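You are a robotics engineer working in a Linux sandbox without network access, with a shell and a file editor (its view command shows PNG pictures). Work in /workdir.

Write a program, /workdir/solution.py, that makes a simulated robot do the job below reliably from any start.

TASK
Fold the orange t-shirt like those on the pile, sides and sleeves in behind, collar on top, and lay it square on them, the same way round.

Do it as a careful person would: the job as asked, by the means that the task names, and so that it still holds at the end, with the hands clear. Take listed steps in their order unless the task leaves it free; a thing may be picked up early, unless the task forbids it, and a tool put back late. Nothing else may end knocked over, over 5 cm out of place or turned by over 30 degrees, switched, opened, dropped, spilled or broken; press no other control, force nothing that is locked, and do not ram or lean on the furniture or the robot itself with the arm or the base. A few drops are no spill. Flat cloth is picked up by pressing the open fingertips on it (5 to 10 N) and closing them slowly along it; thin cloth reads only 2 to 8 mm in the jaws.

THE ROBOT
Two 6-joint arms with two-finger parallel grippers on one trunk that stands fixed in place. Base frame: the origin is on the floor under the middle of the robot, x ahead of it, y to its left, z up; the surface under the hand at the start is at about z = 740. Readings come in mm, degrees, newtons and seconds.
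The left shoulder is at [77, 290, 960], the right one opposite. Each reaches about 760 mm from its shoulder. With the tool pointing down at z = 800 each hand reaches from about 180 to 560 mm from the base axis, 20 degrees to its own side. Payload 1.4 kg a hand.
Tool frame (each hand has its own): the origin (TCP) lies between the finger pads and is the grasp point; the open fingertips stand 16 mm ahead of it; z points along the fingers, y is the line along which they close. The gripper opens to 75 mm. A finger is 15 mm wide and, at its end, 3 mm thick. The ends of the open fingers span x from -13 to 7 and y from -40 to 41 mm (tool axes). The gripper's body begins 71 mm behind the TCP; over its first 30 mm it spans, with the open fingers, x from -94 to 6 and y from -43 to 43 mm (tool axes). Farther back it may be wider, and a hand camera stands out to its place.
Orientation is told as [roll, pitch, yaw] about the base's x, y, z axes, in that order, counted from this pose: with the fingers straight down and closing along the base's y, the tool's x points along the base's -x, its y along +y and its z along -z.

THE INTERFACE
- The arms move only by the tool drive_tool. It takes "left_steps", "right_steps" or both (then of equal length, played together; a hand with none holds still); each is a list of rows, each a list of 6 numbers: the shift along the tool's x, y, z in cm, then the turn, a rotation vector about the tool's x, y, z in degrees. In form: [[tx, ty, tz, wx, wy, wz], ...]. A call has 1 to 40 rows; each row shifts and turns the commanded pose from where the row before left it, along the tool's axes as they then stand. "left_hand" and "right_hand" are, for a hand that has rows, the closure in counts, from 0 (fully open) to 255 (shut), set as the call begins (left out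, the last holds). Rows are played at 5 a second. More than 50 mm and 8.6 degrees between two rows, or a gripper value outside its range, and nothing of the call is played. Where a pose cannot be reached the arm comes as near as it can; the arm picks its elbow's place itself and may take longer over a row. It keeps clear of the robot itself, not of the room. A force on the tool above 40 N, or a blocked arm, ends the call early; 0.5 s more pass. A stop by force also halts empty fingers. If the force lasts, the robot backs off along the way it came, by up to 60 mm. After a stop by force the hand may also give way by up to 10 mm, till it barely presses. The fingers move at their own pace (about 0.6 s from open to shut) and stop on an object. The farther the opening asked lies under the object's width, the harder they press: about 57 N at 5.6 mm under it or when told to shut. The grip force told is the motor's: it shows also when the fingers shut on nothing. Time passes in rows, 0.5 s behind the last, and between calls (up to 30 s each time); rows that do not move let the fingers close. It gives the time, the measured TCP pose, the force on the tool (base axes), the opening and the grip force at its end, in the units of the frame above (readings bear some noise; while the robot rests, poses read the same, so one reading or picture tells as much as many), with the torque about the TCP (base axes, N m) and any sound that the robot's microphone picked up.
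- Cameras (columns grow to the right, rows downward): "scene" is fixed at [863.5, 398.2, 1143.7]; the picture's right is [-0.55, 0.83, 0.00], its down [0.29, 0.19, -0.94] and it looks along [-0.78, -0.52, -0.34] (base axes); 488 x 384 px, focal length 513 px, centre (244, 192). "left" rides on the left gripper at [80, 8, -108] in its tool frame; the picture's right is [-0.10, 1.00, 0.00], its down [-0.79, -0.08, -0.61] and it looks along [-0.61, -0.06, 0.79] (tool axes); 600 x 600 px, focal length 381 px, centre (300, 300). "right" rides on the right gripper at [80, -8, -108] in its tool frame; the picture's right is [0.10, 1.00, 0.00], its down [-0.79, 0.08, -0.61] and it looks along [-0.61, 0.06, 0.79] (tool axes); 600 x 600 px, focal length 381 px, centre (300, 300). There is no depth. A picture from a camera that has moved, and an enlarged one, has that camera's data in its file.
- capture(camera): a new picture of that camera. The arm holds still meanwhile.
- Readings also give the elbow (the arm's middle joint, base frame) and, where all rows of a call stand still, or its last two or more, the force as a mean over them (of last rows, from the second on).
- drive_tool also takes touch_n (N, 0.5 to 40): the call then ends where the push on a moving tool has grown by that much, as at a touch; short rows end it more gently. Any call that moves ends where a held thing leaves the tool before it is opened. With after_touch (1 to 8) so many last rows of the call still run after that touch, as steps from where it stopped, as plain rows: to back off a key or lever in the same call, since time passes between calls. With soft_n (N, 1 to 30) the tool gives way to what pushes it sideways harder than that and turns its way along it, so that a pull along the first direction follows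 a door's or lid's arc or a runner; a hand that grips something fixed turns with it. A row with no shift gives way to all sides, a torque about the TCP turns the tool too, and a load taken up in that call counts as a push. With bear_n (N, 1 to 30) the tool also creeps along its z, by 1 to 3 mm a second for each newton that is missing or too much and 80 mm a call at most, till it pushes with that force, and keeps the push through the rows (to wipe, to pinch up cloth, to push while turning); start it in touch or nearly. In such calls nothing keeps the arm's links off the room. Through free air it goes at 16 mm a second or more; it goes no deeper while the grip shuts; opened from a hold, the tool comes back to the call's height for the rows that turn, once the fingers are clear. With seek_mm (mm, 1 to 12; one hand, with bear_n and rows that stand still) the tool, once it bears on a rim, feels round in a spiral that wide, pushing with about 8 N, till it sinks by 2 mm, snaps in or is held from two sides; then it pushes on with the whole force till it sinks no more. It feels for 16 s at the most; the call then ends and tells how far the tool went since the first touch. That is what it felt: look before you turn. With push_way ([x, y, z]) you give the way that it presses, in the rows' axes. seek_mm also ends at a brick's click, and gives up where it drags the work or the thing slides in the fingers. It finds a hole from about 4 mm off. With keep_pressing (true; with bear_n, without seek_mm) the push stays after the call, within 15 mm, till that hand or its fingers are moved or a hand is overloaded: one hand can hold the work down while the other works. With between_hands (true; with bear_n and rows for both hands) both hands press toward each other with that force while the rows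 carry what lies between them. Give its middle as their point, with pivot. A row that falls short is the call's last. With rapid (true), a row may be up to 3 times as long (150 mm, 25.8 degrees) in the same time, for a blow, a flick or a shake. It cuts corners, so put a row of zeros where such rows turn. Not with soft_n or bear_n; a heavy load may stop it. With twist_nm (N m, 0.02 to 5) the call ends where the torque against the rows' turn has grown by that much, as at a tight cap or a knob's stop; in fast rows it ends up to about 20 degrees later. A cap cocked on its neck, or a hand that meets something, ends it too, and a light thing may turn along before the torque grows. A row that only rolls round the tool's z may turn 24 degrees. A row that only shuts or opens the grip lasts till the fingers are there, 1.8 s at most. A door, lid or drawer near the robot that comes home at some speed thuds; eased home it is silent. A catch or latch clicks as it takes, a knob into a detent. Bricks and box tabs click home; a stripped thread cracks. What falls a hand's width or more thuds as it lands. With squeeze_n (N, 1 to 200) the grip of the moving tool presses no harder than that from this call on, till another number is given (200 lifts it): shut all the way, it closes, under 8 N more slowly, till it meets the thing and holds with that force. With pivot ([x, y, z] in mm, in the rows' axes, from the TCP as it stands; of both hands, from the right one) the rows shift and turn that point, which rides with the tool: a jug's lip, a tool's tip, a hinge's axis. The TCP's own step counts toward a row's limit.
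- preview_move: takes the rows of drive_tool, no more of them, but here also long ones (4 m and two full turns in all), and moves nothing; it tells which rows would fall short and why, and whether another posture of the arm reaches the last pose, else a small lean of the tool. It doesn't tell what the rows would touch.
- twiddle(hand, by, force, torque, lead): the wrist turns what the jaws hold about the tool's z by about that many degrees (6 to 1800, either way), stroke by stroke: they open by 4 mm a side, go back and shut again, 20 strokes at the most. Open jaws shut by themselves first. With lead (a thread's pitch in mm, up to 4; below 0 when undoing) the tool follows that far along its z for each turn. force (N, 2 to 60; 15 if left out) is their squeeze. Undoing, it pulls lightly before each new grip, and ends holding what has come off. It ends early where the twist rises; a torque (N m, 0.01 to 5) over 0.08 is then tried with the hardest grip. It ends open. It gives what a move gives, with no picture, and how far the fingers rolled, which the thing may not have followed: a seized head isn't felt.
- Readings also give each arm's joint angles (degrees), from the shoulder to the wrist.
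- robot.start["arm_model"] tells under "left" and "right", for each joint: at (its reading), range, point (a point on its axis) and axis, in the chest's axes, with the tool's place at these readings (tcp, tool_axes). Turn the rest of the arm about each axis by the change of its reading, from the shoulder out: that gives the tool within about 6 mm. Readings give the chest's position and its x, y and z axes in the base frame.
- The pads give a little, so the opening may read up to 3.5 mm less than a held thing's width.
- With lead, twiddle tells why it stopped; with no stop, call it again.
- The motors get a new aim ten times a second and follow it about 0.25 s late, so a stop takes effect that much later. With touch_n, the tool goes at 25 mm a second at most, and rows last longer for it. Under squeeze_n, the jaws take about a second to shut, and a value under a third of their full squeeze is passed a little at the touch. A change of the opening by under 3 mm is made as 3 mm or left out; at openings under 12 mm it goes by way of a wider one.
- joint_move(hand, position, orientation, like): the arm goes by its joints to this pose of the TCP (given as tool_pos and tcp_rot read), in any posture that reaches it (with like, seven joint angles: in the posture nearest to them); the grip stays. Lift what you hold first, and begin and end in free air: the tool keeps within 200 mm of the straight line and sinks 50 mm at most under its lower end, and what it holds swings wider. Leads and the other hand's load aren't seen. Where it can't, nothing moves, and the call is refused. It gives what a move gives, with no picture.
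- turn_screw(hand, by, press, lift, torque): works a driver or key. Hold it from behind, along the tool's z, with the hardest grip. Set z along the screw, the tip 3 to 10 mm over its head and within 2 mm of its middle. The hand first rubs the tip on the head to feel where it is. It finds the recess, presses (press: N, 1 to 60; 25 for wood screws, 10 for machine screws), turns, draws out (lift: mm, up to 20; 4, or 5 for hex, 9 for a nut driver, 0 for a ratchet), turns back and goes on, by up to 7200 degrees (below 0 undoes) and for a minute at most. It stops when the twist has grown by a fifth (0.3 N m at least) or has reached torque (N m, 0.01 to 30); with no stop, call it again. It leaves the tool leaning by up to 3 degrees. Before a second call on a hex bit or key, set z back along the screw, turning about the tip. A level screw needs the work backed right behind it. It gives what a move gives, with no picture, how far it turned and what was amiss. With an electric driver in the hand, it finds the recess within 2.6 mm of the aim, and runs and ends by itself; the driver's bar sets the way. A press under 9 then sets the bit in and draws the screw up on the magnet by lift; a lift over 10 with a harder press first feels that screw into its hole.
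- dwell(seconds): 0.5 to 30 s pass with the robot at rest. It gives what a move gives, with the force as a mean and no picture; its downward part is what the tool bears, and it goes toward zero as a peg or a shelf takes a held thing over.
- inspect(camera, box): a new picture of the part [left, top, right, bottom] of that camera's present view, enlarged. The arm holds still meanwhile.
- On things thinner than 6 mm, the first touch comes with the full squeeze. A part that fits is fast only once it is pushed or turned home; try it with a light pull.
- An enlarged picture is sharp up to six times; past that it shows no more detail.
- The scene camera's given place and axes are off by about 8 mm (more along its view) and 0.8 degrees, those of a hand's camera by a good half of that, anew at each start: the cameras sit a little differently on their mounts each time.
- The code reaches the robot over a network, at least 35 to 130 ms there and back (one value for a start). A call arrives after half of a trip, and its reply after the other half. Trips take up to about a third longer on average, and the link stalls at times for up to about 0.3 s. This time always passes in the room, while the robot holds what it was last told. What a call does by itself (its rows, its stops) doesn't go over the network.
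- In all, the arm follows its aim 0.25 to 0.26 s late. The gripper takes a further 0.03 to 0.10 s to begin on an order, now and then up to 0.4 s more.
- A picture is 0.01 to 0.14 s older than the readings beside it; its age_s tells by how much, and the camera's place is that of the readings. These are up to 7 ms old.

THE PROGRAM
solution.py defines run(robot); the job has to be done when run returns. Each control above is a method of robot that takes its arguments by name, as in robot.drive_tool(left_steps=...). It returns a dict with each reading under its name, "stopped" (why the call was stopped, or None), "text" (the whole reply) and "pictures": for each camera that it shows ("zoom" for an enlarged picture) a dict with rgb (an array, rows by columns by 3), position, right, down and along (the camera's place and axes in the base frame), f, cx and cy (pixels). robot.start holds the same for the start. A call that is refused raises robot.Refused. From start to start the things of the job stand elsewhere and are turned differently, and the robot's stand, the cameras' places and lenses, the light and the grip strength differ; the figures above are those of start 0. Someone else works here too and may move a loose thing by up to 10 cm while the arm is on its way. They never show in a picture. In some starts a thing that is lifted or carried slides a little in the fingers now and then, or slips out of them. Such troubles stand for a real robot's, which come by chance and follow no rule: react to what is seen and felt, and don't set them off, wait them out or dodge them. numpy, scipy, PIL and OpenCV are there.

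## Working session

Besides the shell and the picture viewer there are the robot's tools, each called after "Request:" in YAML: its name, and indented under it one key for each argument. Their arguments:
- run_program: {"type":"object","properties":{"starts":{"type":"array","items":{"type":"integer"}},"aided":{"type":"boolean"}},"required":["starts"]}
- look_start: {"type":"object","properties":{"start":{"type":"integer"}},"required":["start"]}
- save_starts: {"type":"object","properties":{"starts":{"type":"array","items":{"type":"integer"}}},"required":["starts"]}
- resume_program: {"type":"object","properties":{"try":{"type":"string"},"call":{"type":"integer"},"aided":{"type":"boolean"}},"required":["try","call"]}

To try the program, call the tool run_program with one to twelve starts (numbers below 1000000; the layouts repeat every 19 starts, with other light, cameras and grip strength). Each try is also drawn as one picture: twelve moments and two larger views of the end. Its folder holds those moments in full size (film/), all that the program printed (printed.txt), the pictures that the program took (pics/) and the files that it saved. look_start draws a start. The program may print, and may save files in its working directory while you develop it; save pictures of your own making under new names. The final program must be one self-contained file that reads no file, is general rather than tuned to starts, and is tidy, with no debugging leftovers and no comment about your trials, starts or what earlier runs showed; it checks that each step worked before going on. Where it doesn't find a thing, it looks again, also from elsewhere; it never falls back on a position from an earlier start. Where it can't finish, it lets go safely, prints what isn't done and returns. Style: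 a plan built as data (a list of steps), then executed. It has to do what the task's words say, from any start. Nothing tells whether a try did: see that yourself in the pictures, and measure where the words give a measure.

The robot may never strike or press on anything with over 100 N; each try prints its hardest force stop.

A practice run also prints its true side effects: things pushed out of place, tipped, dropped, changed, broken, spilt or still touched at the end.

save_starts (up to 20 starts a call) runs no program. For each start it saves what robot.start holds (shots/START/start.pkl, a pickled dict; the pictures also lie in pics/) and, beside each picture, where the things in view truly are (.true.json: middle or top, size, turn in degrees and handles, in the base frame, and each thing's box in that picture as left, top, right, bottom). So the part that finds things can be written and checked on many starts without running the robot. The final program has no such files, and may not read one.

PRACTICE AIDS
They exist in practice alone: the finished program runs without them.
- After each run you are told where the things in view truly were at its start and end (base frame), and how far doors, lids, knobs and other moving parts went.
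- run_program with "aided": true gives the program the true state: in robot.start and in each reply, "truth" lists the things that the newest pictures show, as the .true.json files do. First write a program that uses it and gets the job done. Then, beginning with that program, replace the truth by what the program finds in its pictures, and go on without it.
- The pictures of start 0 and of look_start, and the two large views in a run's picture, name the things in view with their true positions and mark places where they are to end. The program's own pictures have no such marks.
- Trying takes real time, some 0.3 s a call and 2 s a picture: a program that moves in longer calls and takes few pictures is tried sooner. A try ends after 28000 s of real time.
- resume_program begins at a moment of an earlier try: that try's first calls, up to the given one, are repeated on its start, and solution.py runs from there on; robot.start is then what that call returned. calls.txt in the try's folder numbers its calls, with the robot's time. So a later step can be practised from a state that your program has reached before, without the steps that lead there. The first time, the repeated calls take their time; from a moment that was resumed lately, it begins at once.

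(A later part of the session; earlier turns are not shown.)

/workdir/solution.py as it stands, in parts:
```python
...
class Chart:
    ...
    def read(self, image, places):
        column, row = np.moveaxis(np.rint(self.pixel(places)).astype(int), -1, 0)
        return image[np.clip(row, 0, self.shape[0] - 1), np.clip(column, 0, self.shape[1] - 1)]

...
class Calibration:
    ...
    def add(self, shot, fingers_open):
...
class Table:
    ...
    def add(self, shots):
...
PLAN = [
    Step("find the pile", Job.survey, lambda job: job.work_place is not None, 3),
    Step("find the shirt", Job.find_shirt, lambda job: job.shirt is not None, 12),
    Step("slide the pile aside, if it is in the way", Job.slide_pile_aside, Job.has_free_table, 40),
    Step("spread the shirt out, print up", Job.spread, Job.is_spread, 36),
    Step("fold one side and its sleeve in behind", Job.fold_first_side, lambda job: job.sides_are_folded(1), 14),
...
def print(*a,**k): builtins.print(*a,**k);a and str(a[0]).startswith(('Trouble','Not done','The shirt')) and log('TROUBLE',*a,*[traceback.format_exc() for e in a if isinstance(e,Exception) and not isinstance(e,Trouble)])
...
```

```bash
cd /workdir; cat src/kin.py src/cal.py
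```

```text
import collections
import contextlib
import copy
import itertools
import math

import cv2
import numpy as np
from scipy import ndimage
from scipy.spatial import cKDTree
from scipy.spatial.distance import cdist
from scipy.spatial.transform import Rotation

# ---------------------------------------------------------------- geometry (mm, degrees)

UP = np.array([0.0, 0.0, 1.0])


def norm(v):
    return np.linalg.norm(v, axis=-1)


def unit(v):
    v = np.asarray(v, float)
    return v / np.maximum(norm(v), 1e-9)[..., None]


def dot(a, b):
    return (a * b).sum(-1)


def wrap(angle, period=360.0):
    return (angle + period / 2) % period - period / 2


def heading(v):
    v = np.asarray(v, float)
    return np.degrees(np.arctan2(v[..., 1], v[..., 0]))


def way(angle):
    return np.stack([np.cos(np.radians(angle)), np.sin(np.radians(angle))], -1)


def across(v):
    return np.stack([-v[..., 1], v[..., 0]], -1)


def at_height(xy, z):
    xy = np.asarray(xy, float)[..., :2]
    return np.concatenate([xy, (np.zeros(xy.shape[:-1]) + z)[..., None]], -1)


def turn(vector):
    return Rotation.from_rotvec(np.asarray(vector, float), degrees=True).as_matrix()


def turn_of(matrix):
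    return Rotation.from_matrix(matrix).as_rotvec(degrees=True)


def grid(*axes):
    return np.stack(np.meshgrid(*axes, indexing="ij"), -1).reshape(-1, len(axes)).astype(float)


def disc(radius):
    size = 2 * int(round(radius)) + 1
    return cv2.getStructuringElement(cv2.MORPH_ELLIPSE, (size, size))


def blur(image, sigma):
    return cv2.GaussianBlur(np.asarray(image, np.float32), (0, 0), sigma)


# ---------------------------------------------------------------- the arms

HANDS = ("left", "right")
SIDE = {"left": 1.0, "right": -1.0}
OTHER = {"left": "right", "right": "left"}
BASE = {hand: np.array([60.0, 300.0 * SIDE[hand], 960.0]) for hand in HANDS}
DOWN = np.diag([-1.0, 1.0, -1.0])
LOW = np.array([-148.0, -60.0, 24.0, -88.0, 12.0, -118.0])
HIGH = np.array([173.0, 118.0, 165.0, 88.0, 168.0, 118.0])
UPPER_ARM, FOREARM, FOREARM_KINK, WRIST = 264.0, 252.2, 13.76, 74.0
TCP = np.array([43.9, 0.0, 166.3])            # from the wrist's centre, in tool axes
TIP = TCP + [3.0, 0.0, 16.0]                  # between the fingertips
LENS = TCP + [80.0, 0.0, -108.0]
FULL_OPENING = 75.0


def attitude(yaw, lean, roll=0.0):
    """Tool axes: fingers down, rolled about themselves, leaned forward, then turned by yaw."""
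    angles = np.stack(np.broadcast_arrays(yaw, -np.asarray(lean, float), roll), -1)
    matrix = Rotation.from_euler("ZYZ", angles.reshape(-1, 3), degrees=True).as_matrix()
    return (matrix @ DOWN).reshape(angles.shape[:-1] + (3, 3))


def links(hand, joints):
    """Shoulder, elbow, wrist joint, wrist centre and tool axes."""
    side = SIDE[hand]
    q = np.moveaxis(np.radians(joints), -1, 0)[..., None]
    out = np.concatenate([np.cos(q[0]), -side * np.sin(q[0]), 0 * q[0]], -1)

    def along(angle):
        return np.sin(angle) * out + np.cos(angle) * UP

    pitch = q[1] + q[2] + q[3]
    shoulder = BASE[hand] + 20.0 * out
    elbow = shoulder + UPPER_ARM * along(q[1])
    wrist = elbow + FOREARM * along(q[1] + q[2] - math.radians(FOREARM_KINK))
    swing = side * (q[4] - math.pi / 2)
    z = np.cos(swing) * along(pitch) + np.sin(swing) * np.cross(UP, out)
    back = -along(pitch - math.pi / 2)
    x = np.cos(q[5]) * back - side * np.sin(q[5]) * np.cross(z, back)
    return shoulder, elbow, wrist, wrist + WRIST * along(pitch), np.stack([x, np.cross(z, x), z], -1)


def pose_of(hand, joints, point=TIP):
    *_, centre, axes = links(hand, joints)
    return centre + axes @ point, axes


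def joints_for(hand, place, axes, point=TIP):
    """Joint angles for a pose; out of reach the elbow comes out beyond its range."""
    side = SIDE[hand]
    w = place - axes @ point - BASE[hand]
    out = unit(w * [1.0, 1.0, 0.0])
    x, z = axes[..., 0], axes[..., 2]
    pitch = np.arctan2(dot(z, out), z[..., 2]) % (2 * math.pi)
    swing = np.arcsin(np.clip(dot(z, np.cross(UP, out)), -1, 1))
    back = np.cos(pitch)[..., None] * out - np.sin(pitch)[..., None] * UP
    roll = np.arctan2(dot(np.cross(back, x), z), dot(back, x))
    u, v = dot(w, out) - 20.0 - WRIST * np.sin(pitch), w[..., 2] - WRIST * np.cos(pitch)
    bend = np.arccos(np.clip((u * u + v * v - UPPER_ARM ** 2 - FOREARM ** 2) / (2 * UPPER_ARM * FOREARM), -1, 1))
    lift = np.arctan2(u, v) - np.arctan2(FOREARM * np.sin(bend), UPPER_ARM + FOREARM * np.cos(bend))
    bend = bend + math.radians(FOREARM_KINK)
    return np.degrees(np.stack([-side * np.arctan2(out[..., 1], out[..., 0]), lift, bend, pitch - lift - bend,
                                math.pi / 2 + side * swing, -side * roll], -1))


def slack(joints):
    return np.minimum(joints - LOW, HIGH - joints).min(-1)


HAND_BALLS = np.array([[0, 0, 0, 42], [0, 0, 50, 36], [0, 0, 90, 48], [25, 35, 100, 26], [25, -35, 100, 26],
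                       [-25, 35, 100, 26], [-25, -35, 100, 26], [35, 15, 135, 24], [35, -15, 135, 24],
                       [44, 0, 165, 20], [75, 0, 50, 14], [130, 0, 50, 24]], float)
BALL_RADII = np.r_[[42.0] * 4, [40.0] * 4, HAND_BALLS[:, 3]]
WIDE_RADII = BALL_RADII + np.r_[0, 0, 13, 13, 13, 6, 0, 0, 6, [0] * 11]      # with more room at elbow and wrist


def balls(hand, joints):
    """Centres of spheres (BALL_RADII) that wrap the arm, the gripper and its camera."""
    shoulder, elbow, wrist, centre, axes = links(hand, joints)
    arm = [a + (b - a) * k for a, b in ((shoulder, elbow), (elbow, wrist)) for k in (0.25, 0.5, 0.75, 1.0)]
    tool = centre[..., None, :] + np.einsum("...ij,kj->...ki", axes, HAND_BALLS[:, :3])
    return np.concatenate([np.stack(arm, -2), tool], -2)


def arms_gap(joints):
    a, b = (balls(hand, joints[hand]) for hand in HANDS)
    return (norm(a[..., :, None, :] - b[..., None, :, :]) - WIDE_RADII[:, None] - WIDE_RADII).min((-1, -2))


def trunk_distance(points):
    """Distance from the beam that carries the arms and from the post on it."""
    beam = norm(np.maximum(np.abs(points - [10.0, 0.0, 860.0]) - [135.0, 385.0, 35.0], 0))
    return np.minimum(beam, norm(points[..., :2]) - 45.0)


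def trunk_gap(hand, joints):
    return (trunk_distance(balls(hand, joints)) - BALL_RADII)[..., 6:].min(-1)


def outward(hand, place):
    return heading(np.asarray(place)[..., :2] - BASE[hand][:2])


def distance(hand, place):
    return norm(np.asarray(place)[..., :2] - BASE[hand][:2])


# ---------------------------------------------------------------- pictures and self-calibration

TABLE_Z = 740.0
GRIPPER_IN_VIEW = np.array([[0, 600], [0, 395], [150, 228], [238, 228], [238, 405], [355, 405], [355, 228],
                            [450, 228], [600, 395], [600, 600]])
FINGER_ENDS = np.array([[5.5, -39.3, 16.0], [5.5, 39.3, 16.0]]) + TCP


def colours(rgb):
    """Masks of orange cloth and of the green table top."""
    r, g, b = cv2.split(blur(rgb, 0.8))
    return (r > 1.4 * g) & (r > 2.0 * b) & (r > 35), (g > 1.15 * r + 3) & (g > 0.8 * b) & (g > 25)


def find_fingertips(rgb):
    cloth, table = colours(rgb)
    found = {}
    for finger, left in enumerate((140, 350)):
        other = (~(cloth | table))[215:315, left:left + 110].astype(np.uint8)
        other = cv2.morphologyEx(other, cv2.MORPH_OPEN, np.ones((3, 3), np.uint8))
        rows, columns = np.nonzero(other)
        if not len(rows) or not 10 < rows.min() < 78:
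            continue
        top = rows.min()
        if all(4 < other[top + k].sum() < 14 + k for k in (6, 12, 20)) and np.ptp(columns[rows < top + 20]) < 34:
            found[finger] = np.array([left + columns[rows < top + 5].mean() + 0.5, 215.0 + top])
    return found


class Chart:
    """A raster over a level rectangle: rows run toward the robot, columns to its right."""

    def __init__(self, low, high, step):
        self.high, self.step = np.asarray(high, float), step
        self.shape = tuple(int(n) for n in (self.high - low) / step)

    def places(self):
        return self.high - np.moveaxis(np.indices(self.shape, np.float32), 0, -1) * self.step

    def place(self, pixels):
        return self.high - np.asarray(pixels, float)[..., ::-1] * self.step

    def pixel(self, places):
        return ((self.high - np.asarray(places, float)[..., :2]) / self.step)[..., ::-1]

    def read(self, image, places):
        column, row = np.moveaxis(np.rint(self.pixel(places)).astype(int), -1, 0)
        return image[np.clip(row, 0, self.shape[0] - 1), np.clip(column, 0, self.shape[1] - 1)]

    def fill(self, polygon):
        corners = np.rint(self.pixel(polygon) * 8).astype(np.int32)
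        return cv2.fillPoly(np.zeros(self.shape, np.uint8), [corners], 1, shift=3) > 0


TABLE_CHART = Chart((-100, -950), (1100, 950), 2.5)


def gravity_load(hand, joints):
    """Rough torque of the arm's own weight on each joint (N m)."""
    nudged = joints + np.r_[np.eye(6), -np.eye(6)] * 0.5
    _, elbow, wrist, centre, axes = links(hand, nudged)
    energy = 9.81e-3 * (1.1 * elbow[:, 2] + wrist[:, 2] + (centre + axes @ [9.0, 0.0, 56.0])[:, 2])
    return (energy[:6] - energy[6:]) / math.radians(1)


def error_terms(hand, joints):
    """Linear map from zero offsets, sag and play to the error of each joint's reading."""
    load = gravity_load(hand, joints)
    return np.hstack([np.eye(6), -np.diag(load), -np.diag(np.tanh(load / 0.06))])


class Shot:
    """A hand camera's picture, with the best known place of the camera."""

    def __init__(self, hand, picture, joints):
        self.hand, self.joints, self.rgb = hand, joints, np.asarray(picture["rgb"], np.uint8)
        self.focal, self.centre = picture["f"], np.array([picture["cx"], picture["cy"]])
        self.position = np.array(picture["position"], float)
        self.axes = np.column_stack([picture["right"], picture["down"], picture["along"]])
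        wrist, tool = pose_of(hand, joints, np.zeros(3))
        self.mount = tool.T @ (self.position - wrist), tool.T @ self.axes
        self.terms = error_terms(hand, joints)
        self.clear = cv2.fillPoly(np.ones(self.rgb.shape[:2], np.uint8), [GRIPPER_IN_VIEW], 0)

    def camera(self, errors):
        """The camera's place and axes, given errors of the joints (6) and of its mount (6)."""
        wrist, tool = pose_of(self.hand, self.joints + errors[..., :6], np.zeros(3))
        position = wrist + np.einsum("...ij,...j->...i", tool, self.mount[0] + errors[..., 6:9])
        return position, tool @ self.mount[1] @ turn(errors[..., 9:12])

    def pixel(self, points):
        v = (points - self.position) @ self.axes
        return v[..., :2] / np.maximum(v[..., 2:], 1.0) * self.focal + self.centre

    def rays(self, pixels):
        return at_height((pixels - self.centre) / self.focal, 1.0)

    def place(self, pixels, z):
        v = self.rays(pixels) @ self.axes.T
        return self.position[:2] + v[..., :2] * (z - self.position[2]) / np.minimum(v[..., 2:], -1e-3)

    def laid_on(self, chart, z, *images):
        """The images as they would lie on a level plane at that height."""
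        frame = np.column_stack([[0, -chart.step, 0], [-chart.step, 0, 0], at_height(chart.high, z) - self.position])
        lens = np.array([[self.focal, 0, self.centre[0] - 0.5], [0, self.focal, self.centre[1] - 0.5], [0, 0, 1]])
        return [cv2.warpPerspective(image, lens @ self.axes.T @ frame, chart.shape[::-1],
                                    flags=cv2.INTER_LINEAR | cv2.WARP_INVERSE_MAP) for image in images]

    def hide_balls(self, centres, radii):
        depths = (centres - self.position) @ self.axes[:, 2]
        sizes = self.focal * radii * norm(centres - self.position) / np.maximum(depths, 1.0) ** 2
        for pixel, size, depth in zip(self.pixel(centres), sizes, depths):
            if depth > 60 and np.abs(pixel - self.centre).max() < 1.2 * self.focal:
                cv2.circle(self.clear, tuple(pixel.astype(int).tolist()), int(size), 0, -1)

    def silhouette(self, corners):
        hull = cv2.convexHull(np.clip(self.pixel(corners), -9000, 9000).astype(np.int32))
        return cv2.fillPoly(np.zeros_like(self.clear), [hull], 1) > 0

    def steepness(self):
        """For each pixel, how squarely it looks down; zero on the robot and toward the horizon."""
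        size = self.rgb.shape[1::-1]
        pixels = np.stack(np.meshgrid(*(np.arange(5, n, 10) for n in size)), -1)
        down = cv2.resize((-unit(self.rays(pixels)) @ self.axes[2]).astype(np.float32), size)
        return down * (down > 0.3) * self.clear


class Grain:
    """The mottle of the table top in one shot, seen from above."""
    PATCH = 16

    def __init__(self, shot, z):
        self.position, self.axes = shot.position, shot.axes
        table = cv2.erode((colours(shot.rgb)[1] & (shot.steepness() > 0.4)).astype(np.uint8), disc(4))
        fineness = (shot.position[2] - z) / shot.focal / TABLE_CHART.step
        light = blur(np.log(shot.rgb.sum(2, dtype=np.float32) + 10), max(0.4, 0.5 / fineness))
        light, table = shot.laid_on(TABLE_CHART, z, light, table.astype(np.float32))
        table = (table > 0.99).astype(np.float32)

        def mean(image, sigma):
            return blur(image * table, sigma) / np.maximum(blur(table, sigma), 1e-3)

        mottle = mean(light, 1.0) - mean(light, 3.0)
        table = cv2.erode(table, disc(3))
        self.mottle = mottle * table / (np.sqrt(mean(mottle ** 2, 6.0)) + 1e-3)
        self.usable = cv2.blur(table, (2 * self.PATCH,) * 2) > 0.75
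        self.z = z

    def rays(self, pixels):
        v = (at_height(TABLE_CHART.place(pixels), self.z) - self.position) @ self.axes
        return v / v[:, 2:]

    def match(self, other, search):
        """Rays of both cameras that meet the same spots of the table, or None."""
        half, edge = self.PATCH, self.PATCH + search
        spots = np.argwhere((self.usable & other.usable)[edge:-edge - 1:18, edge:-edge - 1:18]) * 18 + edge
        pairs = []
        for row, column in spots[::len(spots) // 70 + 1]:
            score = cv2.matchTemplate(other.mottle[row - edge:row + edge + 1, column - edge:column + edge + 1],
                                      self.mottle[row - half:row + half + 1, column - half:column + half + 1],
                                      cv2.TM_CCORR) / (2 * half + 1) ** 2
            y, x = np.unravel_index(score.argmax(), score.shape)
            if 0 < y < 2 * search and 0 < x < 2 * search and score[y, x] > 0.15:
                dx, dy = ((a - c) / (2 * (a - 2 * b + c)) for a, b, c in (score[y, x - 1:x + 2], score[y - 1:y + 2, x]))
                pairs.append([[column, row], [column + x + dx - search, row + y + dy - search]])
        if len(pairs) < 7:
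            return None
        here, there = (np.ascontiguousarray(p) for p in np.moveaxis(np.array(pairs, np.float32), 1, 0))
        fit, good = cv2.estimateAffine2D(here, there, ransacReprojThreshold=1.6)
        if fit is None or good.sum() < max(7, 0.3 * len(pairs)) or np.abs(fit[:, :2] - np.eye(2)).max() > 0.2:
            return None
        good = good[:, 0] > 0
        return self.rays(here[good]), other.rays(there[good])


class Calibration:
    """Finds the errors of the joint readings and camera mounts from overlapping views of the table."""
    HAND_SPREAD = np.r_[[1.3, 0.7, 1.3, 2.5, 1.7, 2.8], [0, 0.06, 0.1, 0.5, 0.4, 0], [0, 0, 0, 0.3, 0.3, 0.2],
                        [3.5] * 3, [0.4] * 3]
    SHOT_SPREAD = np.array([0.2, 0.12, 0.12, 0.15, 0.25, 0.2])
    SHARED = 2 * len(HAND_SPREAD) + 1

    def __init__(self):
        self.shots, self.grains, self.ties = [], [], {}
        self.fingertips = {(hand, finger): [] for hand in HANDS for finger in (0, 1)}
        self.values = np.zeros(self.SHARED)

    @property
    def table_z(self):
        return TABLE_Z + self.values[0]

    def part(self, hand):
        first = 1 + HANDS.index(hand) * len(self.HAND_SPREAD)
        return np.arange(first, first + len(self.HAND_SPREAD))

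    def joint_error(self, hand, joints):
        return error_terms(hand, joints) @ self.values[self.part(hand)[:18]]

    def chain(self, index):
        """Linear map from all unknowns to one shot's joint errors, mount errors and table height."""
        shot = self.shots[index]
        part = self.part(shot.hand)
        chain = np.zeros((13, len(self.values)))
        chain[:6, part[:18]] = shot.terms
        chain[6:12, part[18:]] = chain[:6, self.SHARED + 6 * index:self.SHARED + 6 * index + 6] = np.eye(6)
        chain[12, 0] = 1.0
        return chain

    def add(self, shot, fingers_open):
        self.shots.append(shot)
        self.values = np.r_[self.values, np.zeros(6)]
        index = len(self.shots) - 1
        shot.position, shot.axes = shot.camera(self.chain(index) @ self.values)
        self.grains.append(Grain(shot, self.table_z))
        if fingers_open:
            for finger, pixel in find_fingertips(shot.rgb).items():
                self.fingertips[shot.hand, finger].append(pixel)
        settled = self.settled(shot.hand)
        overlap = self.tie(index, 10 if settled else 36)
        shot.trusted = not settled or overlap < 500 or any(index in pair for pair in self.ties)
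        self.solve()

    def settled(self, hand):
        return len({i for pair in self.ties for i in pair if self.shots[i].hand == hand}) >= 5

    def tie(self, index, search):
        """Ties a shot to the earlier ones that share most of the table with it, and tells how much that is."""
        grain = self.grains[index]
        shared = [(grain.usable[::6, ::6] & other.usable[::6, ::6]).sum() for other in self.grains[:index]]
        for other in np.argsort(shared)[::-1][:5]:
            rays = grain.match(self.grains[other], search)
            if rays is not None:
                self.ties[index, int(other)] = rays
        return max(shared, default=0)

    def refine(self):
        self.grains = [Grain(shot, self.table_z) for shot in self.shots]
        self.ties = {}
        for index in range(1, len(self.shots)):
            self.tie(index, 12)
        self.solve()

    def solve(self):
        spread = np.r_[2.0, self.HAND_SPREAD, self.HAND_SPREAD, np.tile(self.SHOT_SPREAD, len(self.shots))]
        prior = 1.0 / np.maximum(spread, 1e-4) ** 2
        chains = [self.chain(index) for index in range(len(self.shots))]
        nudges = np.r_[np.zeros((1, 13)), np.eye(13) * 0.01]
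        for tolerance in (40.0, 12.0, 4.0, 2.5):
            errors = [chain @ self.values + nudges for chain in chains]
            cameras = [shot.camera(e) for shot, e in zip(self.shots, errors)]
            normal, slope = np.diag(prior), prior * self.values

            def on_table(index, rays):
                position, axes = cameras[index]
                v = rays @ axes.transpose(0, 2, 1)
                drop = TABLE_Z + errors[index][:, 12] - position[:, 2]
                spots = (position[:, None, :2] + v[..., :2] * drop[:, None, None] / v[..., 2:]).reshape(14, -1)
                return spots[0], (spots[1:] - spots[0]).T / 0.01

            for (a, b), (rays_a, rays_b) in self.ties.items():
                (spots_a, slopes_a), (spots_b, slopes_b) = on_table(a, rays_a), on_table(b, rays_b)
                miss = spots_a - spots_b
                weight = np.repeat(0.25 / (1 + (norm(miss.reshape(-1, 2)) / tolerance) ** 2), 2)
                slopes, chain = np.hstack([slopes_a, -slopes_b]), np.vstack([chains[a], chains[b]])
                used = np.flatnonzero(chain.any(0))
                slopes = slopes @ chain[:, used]
                normal[np.ix_(used, used)] += slopes.T @ (slopes * weight[:, None])
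                slope[used] += slopes.T @ (weight * miss)
            for (hand, finger), pixels in self.fingertips.items():
                if pixels:
                    index = next(i for i, shot in enumerate(self.shots) if shot.hand == hand)
                    shot, e = self.shots[index], errors[index]
                    v = np.einsum("ki,kij->kj", FINGER_ENDS[finger] - shot.mount[0] - e[:, 6:9],
                                  shot.mount[1] @ turn(e[:, 9:12]))
                    seen = v[:, :2] / v[:, 2:] * shot.focal + shot.centre
                    slopes = (seen[1:] - seen[0]).T / 0.01 @ chains[index]
                    normal += slopes.T @ slopes / 4.0
                    slope += slopes.T @ (seen[0] - np.median(pixels, 0)) / 4.0
            self.values -= np.linalg.solve(normal, slope)
        for shot, chain in zip(self.shots, chains):
            shot.position, shot.axes = shot.camera(chain @ self.values)
```

```bash
cd /workdir; cat src/rig.py src/look.py
```

```text
# ---------------------------------------------------------------- moving

class Trouble(Exception):
    """A step did not work out; the plan decides how to go on."""


ROW_TIME, ROW_TURN, TRAVEL_SPEED = 0.2, 7.4, 210.0
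FRICTION_LAG = np.array([0.17, 0.55, 0.35, 0.25, 0.35, 0.35])
ARMS_GAP, LEAST_ARMS_GAP, TRUNK_GAP, FLOOR_GAP = 62.0, 50.0, 42.0, 9.0
ATTITUDES = grid(np.arange(-180, 180, 15), [-62, -45, -30, -15, 0, 8, 16, 24, 31, 38, 44, 55, 67, 80, 95, 110], [0])
FAR_ATTITUDES = grid([-45, -30, -18, -8, 0, 8, 18, 30, 45], [62, 75, 86, 96, 106], np.arange(-88, 89, 22))
ROLLED_ATTITUDES = grid(np.arange(-180, 180, 15), [-62, -45, 55, 67, 80, 95], [-48, -24, 24, 48])
PINCH_TILT = 44.0                             # lets two hands pinch a hand's width apart
BULKY = np.r_[4:15, 18, 19]                   # the balls from the forearm on, without the fingers


def through(points, pieces=12):
    """A finely drawn polyline through the given points."""
    points = np.asarray(points, float)
    ticks = np.linspace(0, len(points) - 1, (len(points) - 1) * pieces + 1)
    return np.column_stack([np.interp(ticks, np.arange(len(points)), column) for column in points.T])


def rows_of(tracks, speed):
    """Resamples finely drawn joint tracks into rows that all hands play together."""
    span = 0.0
    for hand, track in tracks.items():
        place, axes = pose_of(hand, track, TCP)
        turned = norm(turn_of(axes[:-1].transpose(0, 2, 1) @ axes[1:]))
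        span = np.maximum(span, np.maximum(norm(np.diff(place, axis=0)) / (speed * ROW_TIME), turned / ROW_TURN))
    clock = np.r_[0.0, np.cumsum(span + 1e-6)]
    ticks = np.linspace(0, clock[-1], math.ceil(clock[-1]) + 1)[1:]
    return {hand: np.column_stack([np.interp(ticks, clock, q) for q in track.T]) for hand, track in tracks.items()}


def twists_of(hand, choices, tilt):
    """How far each attitude twists the ridge of cloth in the jaws, with the hand one way round and the other."""
    if not tilt:
        return [np.abs(wrap(choices[:, 0] + flip)) for flip in (0, 180)]
    level, rise = way(tilt - PINCH_TILT)
    wanted = np.array([-SIDE[hand] * level, 0.0, rise]) @ attitude(*choices.T)[..., ::2]
    return [np.degrees(np.arccos(np.clip(wanted @ way(angle), -1, 1))) for angle in (180 - PINCH_TILT, PINCH_TILT - 14)]


def has_room(hand, joints, floor):
    """Whether the arm keeps clear of the trunk and of what lies below it."""
    spheres = balls(hand, joints)[..., BULKY, :]
    return ((spheres[..., 2] - BALL_RADII[BULKY] - floor(spheres)).min(-1) > FLOOR_GAP) & (trunk_gap(hand, joints) > TRUNK_GAP)


class Postures:
    """The ways in which a hand can reach a waypoint, with their costs for the hand one way round and the other.

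    A waypoint is x, y, z, the heading of the ridge of cloth in the jaws, how much that matters, and the fingers'
    wanted tilt along the ridge toward the other hand (0 leaves it free).
    """

    def __init__(self, hand, waypoint, floor):
        ridge, care, tilt = waypoint[3:]
        far = FAR_ATTITUDES[(FAR_ATTITUDES[:, 2] == 0) | (tilt > 0)] + [outward(hand, waypoint) - ridge, 0, 0]
        choices = [ATTITUDES] + [far] * int(distance(hand, waypoint) > 600)
        if tilt > PINCH_TILT:
            choices.append(ROLLED_ATTITUDES[np.min(twists_of(hand, ROLLED_ATTITUDES, tilt), 0) < 20])
        choices = np.vstack(choices)
        joints = joints_for(hand, waypoint[:3], attitude(*(choices + [ridge, 0, 0]).T))
        fits = np.flatnonzero(slack(joints) > 4.0)
        fits = fits[has_room(hand, joints[fits], floor)]
        if not len(fits):
            raise Trouble(f"the {hand} hand cannot reach {np.round(waypoint[:3])}")
        self.joints = joints[fits]
        self.spheres = balls(hand, self.joints)[:, 2:].astype(np.float32)
        strain = 0.1 * (choices[fits, 1] / 45) ** 2 + np.abs(choices[fits, 2]) / 200 + 0.5 / slack(self.joints)
        self.costs = [strain + care * ((twist / 45) ** 2 + 2000 * (twist > 100)) for twist in twists_of(hand, choices[fits], tilt)]

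    def gaps(self, other):
        apart = cdist(self.spheres.reshape(-1, 3), other.spheres.transpose(1, 0, 2).reshape(-1, 3))
        apart = (apart.reshape(self.spheres.shape[:2] + (-1,)) - WIDE_RADII[2:, None]).min(1)
        return (apart.reshape(len(apart), -1, len(other.joints)) - WIDE_RADII[2:, None]).min(1)

    def steps_from(self, other):
        return (cdist(self.joints, other.joints, "sqeuclidean") / 45 ** 2).astype(np.float32)


def plan_tracks(paths, floor, start=None):
    """The cheapest joint tracks along the hands' waypoints that keep the arms apart, and their cost."""
    options = [[Postures(hand, waypoint, floor) for waypoint in path] for hand, path in paths.items()]
    for hand, line in zip(paths if start else (), options):
        line[0].costs = [cost + (norm(line[0].joints - start[hand]) / 20) ** 2 for cost in line[0].costs]
    gaps = [both[0].gaps(both[1]) if len(both) == 2 else ARMS_GAP for both in zip(*options)]
    crowding = [np.maximum(0, ARMS_GAP - gap) ** 2 / 12 + np.float32(100) * (gap < LEAST_ARMS_GAP) for gap in gaps]
    steps = [[line[k].steps_from(line[k - 1]) for k in range(1, len(line))] for line in options]
    best = None
    for flips in np.ndindex((2,) * len(paths)):
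        totals = []
        for k, both in enumerate(zip(*options)):
            total = totals[-1] if k else 0.0
            if k and len(both) == 1:
                total = (steps[0][k - 1] + total).min(1)
            elif k:
                rows, columns = (np.argsort(total.min(axis))[:40] for axis in (1, 0))
                total = (steps[0][k - 1][:, rows, None] + total[np.ix_(rows, columns)]).min(1)
                total = (total[:, :, None] + steps[1][k - 1].T[columns]).min(1)
            totals.append(total + crowding[k] + sum(np.ix_(*(one.costs[flip] for one, flip in zip(both, flips)))))
        if best is None or totals[-1].min() < best[-1].min():
            best = totals
    if best[-1].min() > 100:
        raise Trouble("the hands would wring the cloth or meet each other")
    picks = []
    for k in reversed(range(len(best))):
        onward = sum(np.ix_(*(line[k][pick] for line, pick in zip(steps, picks[0])))) if picks else 0.0
        picks.insert(0, np.unravel_index((best[k] + onward).argmin(), best[k].shape))
    tracks = {hand: np.array([one.joints[pick[i]] for one, pick in zip(options[i], picks)]) for i, hand in enumerate(paths)}
    if len(tracks) == 2 and arms_gap({hand: through(track, 3) for hand, track in tracks.items()}).min() < LEAST_ARMS_GAP:
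        raise Trouble("the arms would be in each other's way")
    return tracks, best[-1].min()


class Rig:
    """The robot, moved in calibrated coordinates."""

    def __init__(self, robot):
        self.robot, self.reply = robot, robot.start
        self.calibration = Calibration()
        self.order, self.aim, self.trend, self.adrift = {}, {}, {}, set()
        self.take_readings_as_orders(HANDS)

    @property
    def table_z(self):
        return self.calibration.table_z

    def read_pose(self, hand):
        axes = Rotation.from_euler("xyz", self.reply[hand + "_tcp_rot"], degrees=True).as_matrix() @ DOWN
        return np.array(self.reply[hand + "_tool_pos"], float), axes

    def read_joints(self, hand):
        return joints_for(hand, *self.read_pose(hand), TCP)

    def corrected(self, hand, joints):
        return joints + self.calibration.joint_error(hand, joints)

    def joints(self, hand):
        """The true joint angles that the hand was last sent to."""
        return self.corrected(hand, self.aim[hand])

    def held(self, hands):
        return {hand: self.joints(hand) for hand in hands}

    def tip(self, hand):
        return pose_of(hand, self.corrected(hand, self.read_joints(hand)))[0]

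    def width(self, hand):
        return self.reply[hand + "_gripper_width"]

    def force(self, hand):
        return np.array(self.reply.get(hand + "_mean force", self.reply[hand + "_ft_force"]), float)

    def take_readings_as_orders(self, hands):
        for hand in hands:
            self.order[hand], self.aim[hand], self.trend[hand] = self.read_pose(hand), self.read_joints(hand), np.zeros(6)

    def step_to(self, hand, joints):
        """The row that takes the hand's order to true joint angles, ahead of friction."""
        error = self.calibration.joint_error
        aim = joints - error(hand, joints - error(hand, joints))
        self.trend[hand], self.aim[hand] = np.clip(self.trend[hand] + aim - self.aim[hand], -1, 1), aim
        place, axes = self.order[hand]
        goal = pose_of(hand, np.clip(aim + FRICTION_LAG * self.trend[hand], LOW, HIGH), TCP)
        shift, turned = axes.T @ (goal[0] - place), turn_of(axes.T @ goal[1])
        share = 1 / max(1, norm(shift) / 49.8, norm(turned) / 8.55)
        self.order[hand] = place + axes @ shift * share, axes @ turn(turned * share)
        return (np.r_[shift / 10, turned] * share).tolist()

    def drive(self, steps, opening=None):
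        """Plays rows; False if one of them fell short."""
        options = {}
        for hand, rows in steps.items():
            options[hand + "_steps"] = rows
            if opening is not None:
                options[hand + "_hand"] = int(round(255 * (1 - opening / FULL_OPENING)))
        try:
            self.reply = self.robot.drive_tool(**options)
            fault = self.reply["stopped"]
        except self.robot.Refused as refusal:
            fault = str(refusal)
        short = any("out of reach" in key for key in self.reply)
        if fault or short:
            self.adrift.update(steps)
            self.take_readings_as_orders([hand for hand, rows in steps.items() if fault or np.any(rows)])
        if fault:
            raise Trouble(f"a move was cut short: {fault}")
        return not short

    def anchor(self):
        """After a move was cut short only a whole pose makes the hand's order certain again, since rows tell changes."""
        for hand in sorted(self.adrift):
            place, axes = self.order[hand]
            angles = Rotation.from_matrix(axes @ DOWN).as_euler("xyz", degrees=True)
            with contextlib.suppress(self.robot.Refused):
                self.reply = self.robot.joint_move(hand=hand, position=place.tolist(), orientation=angles.tolist(),
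                                                   like=list(self.reply[hand + "_joint angles"]))
                self.adrift.remove(hand)

    def play(self, rows, opening=None):
        """Drives the hands through rows of joint angles, going on past a row that falls a little short."""
        count, first, shortfalls = len(next(iter(rows.values()))), 0, 0
        while first < count:
            batch = {hand: joints[first:first + 40] for hand, joints in rows.items()}
            if self.drive({hand: [self.step_to(hand, q) for q in batch[hand]] for hand in rows}, opening):
                first += 40
                continue
            shortfalls += 1
            first += 1 + sum(norm(batch[hand] - self.joints(hand)) for hand in rows).argmin()
            if shortfalls > 5:
                raise Trouble("the arms cannot follow their way")

    def follow(self, tracks, speed=TRAVEL_SPEED, opening=None):
        """Drives the hands from where they are along tracks of joint angles."""
        tracks = {hand: through(np.vstack([self.joints(hand), track]), 6) for hand, track in tracks.items()}
        self.play(rows_of(tracks, speed), opening)

    def travel(self, goals, opening=None):
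        """Takes empty hands to joint angles, keeping clear of each other, the trunk and the cloth."""
        now = {hand: self.joints(hand) for hand in HANDS}
        end = {hand: goals.get(hand, now[hand]) for hand in HANDS}
        best = None
        for detours in grid(range(4), range(4)).astype(int):
            tracks, gaps = {}, []
            for hand, detour in zip(HANDS, detours):
                middle = (now[hand] + end[hand]) / 2
                middle += ([0] * 6, [0, -12, -5, 0, 0, 0], [-18, -14, 0, 0, 0, 0], [-40, -25, 5, 0, 0, 0])[detour]
                tracks[hand] = through([now[hand], middle, end[hand]])
                low = (balls(hand, tracks[hand])[..., 2] - BALL_RADII).min(1)
                gaps += [trunk_gap(hand, tracks[hand]), 35.0 + low - min(low[0], low[-1], self.table_z + 110)]
            gaps.append(arms_gap(tracks) - 30.0)
            fault = sum(max(0.0, min(30.0, gap[0], gap[-1]) - gap.min()) for gap in gaps)
            if best is None or fault + detours.sum() < best[0]:
                best = fault + detours.sum(), tracks
            if best[0] < 1:
                break
        self.play(rows_of(best[1], TRAVEL_SPEED), opening)

    def set_fingers(self, hands, opening):
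        self.drive({hand: [[0.0] * 6] for hand in hands}, opening)

    def shot_of(self, hand, picture):
        shot = Shot(hand, picture, self.read_joints(hand))
        shot.hide_balls(balls(OTHER[hand], self.read_joints(OTHER[hand])), BALL_RADII + 8)
        self.calibration.add(shot, self.width(hand) > FULL_OPENING - 1)
        return shot

    def shoot(self, hand):
        return self.shot_of(hand, self.robot.capture(camera=hand)["pictures"][hand])


# ---------------------------------------------------------------- looking at the table

CAMERA_AXES = np.array([[0.0, -0.79, -0.61], [1.0, 0.0, 0.0], [0.0, -0.61, 0.79]])


def view_quality(hand, joints, spots):
    """How well the hand's camera would see each spot, from 0 to 1."""
    lens, axes = pose_of(hand, joints, LENS)
    rays = spots - lens[:, None]
    v = rays @ (axes @ turn([0, 0, 5.7 * SIDE[hand]]) @ CAMERA_AXES)
    x, y = v[..., 0] / np.maximum(v[..., 2], 1), v[..., 1] / np.maximum(v[..., 2], 1)
    seen = (np.abs(x) < 0.74) & (y > -0.74) & (y < -0.22 + np.maximum(np.abs(x) - 0.42, 0))
    past_trunk = trunk_distance(spots - rays * (spots[:, 2:] - 870.0) / np.minimum(rays[..., 2:], -1)) > 30
    return seen * past_trunk * unit(rays)[..., 2] ** 2


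def viewpoint(rig, hand, spots, seen, other):
    """Joint angles from which the hand adds most to what is seen of the spots."""
    chance = np.random.default_rng(0)
    low, high = np.array([-100, -30, 45, 20, 35, -110]), np.array([85, 60, 120, 80, 145, 110])
    joints, now = chance.uniform(low, high, (1200, 6)), rig.joints(hand)
    for scatter in (12.0, 7.0, 4.0, 2.0):
        quality = view_quality(hand, joints, spots)
        tip = pose_of(hand, joints)[0]
        score = (np.maximum(quality, seen) + 0.25 * quality).mean(1) - np.abs(joints - now).max(1) / 1500
        score -= np.maximum(0, rig.table_z + 200 - tip[:, 2]) / 100
        top = np.argsort(-score)[:250]
        gap = np.minimum(arms_gap({hand: joints[top], OTHER[hand]: other}), trunk_gap(hand, joints[top]))
        best = joints[top[np.argsort(np.maximum(0, 70 - gap) / 100 - score[top])[:25]]]
        joints = np.r_[best, np.clip(np.repeat(best, 20, 0) + chance.normal(0, scatter, (500, 6)), low, high)]
    return best[0]


ASIDE = np.array([-5.0, -22.0, 100.0, 78.0, 90.0, 0.0])
OVERLOOK = np.array([40.0, -15.0, 90.0, 80.0, 122.0, -110.0])


def look_at(rig, places):
    """One shot of the places from each hand."""
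    spots = at_height(places, rig.table_z)
    first = min(HANDS, key=lambda hand: abs(distance(hand, spots.mean(0)) - 480))
    goals = {first: viewpoint(rig, first, spots, 0.0, ASIDE)}
    goals[OTHER[first]] = viewpoint(rig, OTHER[first], spots, view_quality(first, goals[first][None], spots), goals[first])
    rig.travel(goals, FULL_OPENING)
    rig.anchor()
    return [shot for shot in map(rig.shoot, HANDS) if shot.trusted]


def around(centre, radius):
    offsets = grid(np.linspace(-1, 1, 9), np.linspace(-1, 1, 9))
    return np.asarray(centre)[:2] + offsets[norm(offsets) < 1.1] * radius


class TopView:
    """Shots joined into one view from straight above, leaving out what a box with the hidden corners covers."""

    def __init__(self, shots, chart, z, hidden=None):
        self.chart = chart
        self.rgb = np.zeros(chart.shape + (3,), np.uint8)
        self.table, self.cloth = np.zeros(chart.shape, bool), np.zeros(chart.shape, bool)
        best = np.zeros(chart.shape, np.float32)
        for shot in shots:
            steep = shot.steepness() * (True if hidden is None else ~shot.silhouette(hidden))
            kinds = np.dstack([*colours(shot.rgb), steep > 0]).astype(np.float32)
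            rgb, steep, kinds = shot.laid_on(chart, z, shot.rgb, steep, kinds)
            inside = kinds[..., 2] > 0.99
            better = inside & (steep > best)
            self.rgb[better], best[better] = rgb[better], steep[better]
            self.cloth |= inside & (kinds[..., 0] > 0.5)
            self.table |= inside & (kinds[..., 1] > 0.5)
        self.cloth &= ~self.table
        self.seen = best > 0
        red, _, blue = cv2.split(blur(self.rgb, 0.8) + 1)
        patch = np.ones((int(36 / chart.step),) * 2, np.uint8)
        self.ink = (self.seen & ~self.table & (red < 0.72 * cv2.morphologyEx(red, cv2.MORPH_CLOSE, patch))
                    & (blue / red > 1.3 * cv2.morphologyEx(blue / red, cv2.MORPH_OPEN, patch)))


def chart_around(centre, radius, step=1.0):
    return Chart(np.asarray(centre) - radius, np.asarray(centre) + radius, step)


def parts_of(mask, chart, least_area):
    """The connected parts of a mask with their holes filled, largest first."""
    contours = cv2.findContours(mask.astype(np.uint8), cv2.RETR_EXTERNAL, cv2.CHAIN_APPROX_NONE)[0]
    return [cv2.fillPoly(np.zeros(mask.shape, np.uint8), [contour], 1) > 0
            for contour in sorted(contours, key=cv2.contourArea, reverse=True)
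            if cv2.contourArea(contour) * chart.step ** 2 > least_area]


class Table:
    """The table top, as far as it has been seen."""

    def __init__(self, shots, z):
        self.shots, self.z = list(shots), z
        self.add([])

    def add(self, shots):
        self.shots += shots
        view = TopView(self.shots, TABLE_CHART, self.z)
        parts = parts_of(cv2.morphologyEx(view.table.astype(np.uint8), cv2.MORPH_OPEN, disc(4)), TABLE_CHART, 50000)
        if not parts:
            raise Trouble("the table is not to be seen")
        top = cv2.fillPoly(np.zeros(TABLE_CHART.shape, np.uint8), [cv2.convexHull(np.argwhere(parts[0].T))], 1)
        self.depth = (ndimage.distance_transform_edt(top) - ndimage.distance_transform_edt(1 - top)) * TABLE_CHART.step

    def inside(self, places):
        """How far the places lie inside the table's edge."""
        return TABLE_CHART.read(self.depth, places)
```

```bash
cd /workdir; python3 - <<'EOF'
p='/workdir/src/kin.py'
s=open(p).read()
if not s.startswith('"""'):
    open(p,'w').write('''"""Spreads the orange t-shirt out, folds it like those on the pile and lays it square on them.

The steps are listed in PLAN, at the end of this file; each has a test that tells from the pictures whether it is done.
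"""
'''+s)
EOF
cat src/{kin,cal,rig,look,shirt,carry,job,plan}.py > solution.py; python3 -c "
import solution" && (python3 -m pyflakes solution.py 2>/dev/null; true); cp solution.py /tmp/clean_048.py; python3 - <<'EOF'
import ast,re
s=open('/workdir/solution.py').read()
t=ast.parse(s)
names=set()
for n in ast.walk(t):
    if isinstance(n,(ast.FunctionDef,ast.ClassDef)): names.add(n.name)
for n in t.body:
    if isinstance(n,ast.Assign):
        for x in ast.walk(n.targets[0]):
            if isinstance(x,ast.Name): names.add(x.id)
print([n for n in names if len(re.findall(r'\b'+n+r'\b',s))<2])
print(max(map(len,s.split('\n'))))
EOF
df -h /workdir | tail -1
```

```text
[]
139
/dev/vda        252G   14G   69G  17% /
```

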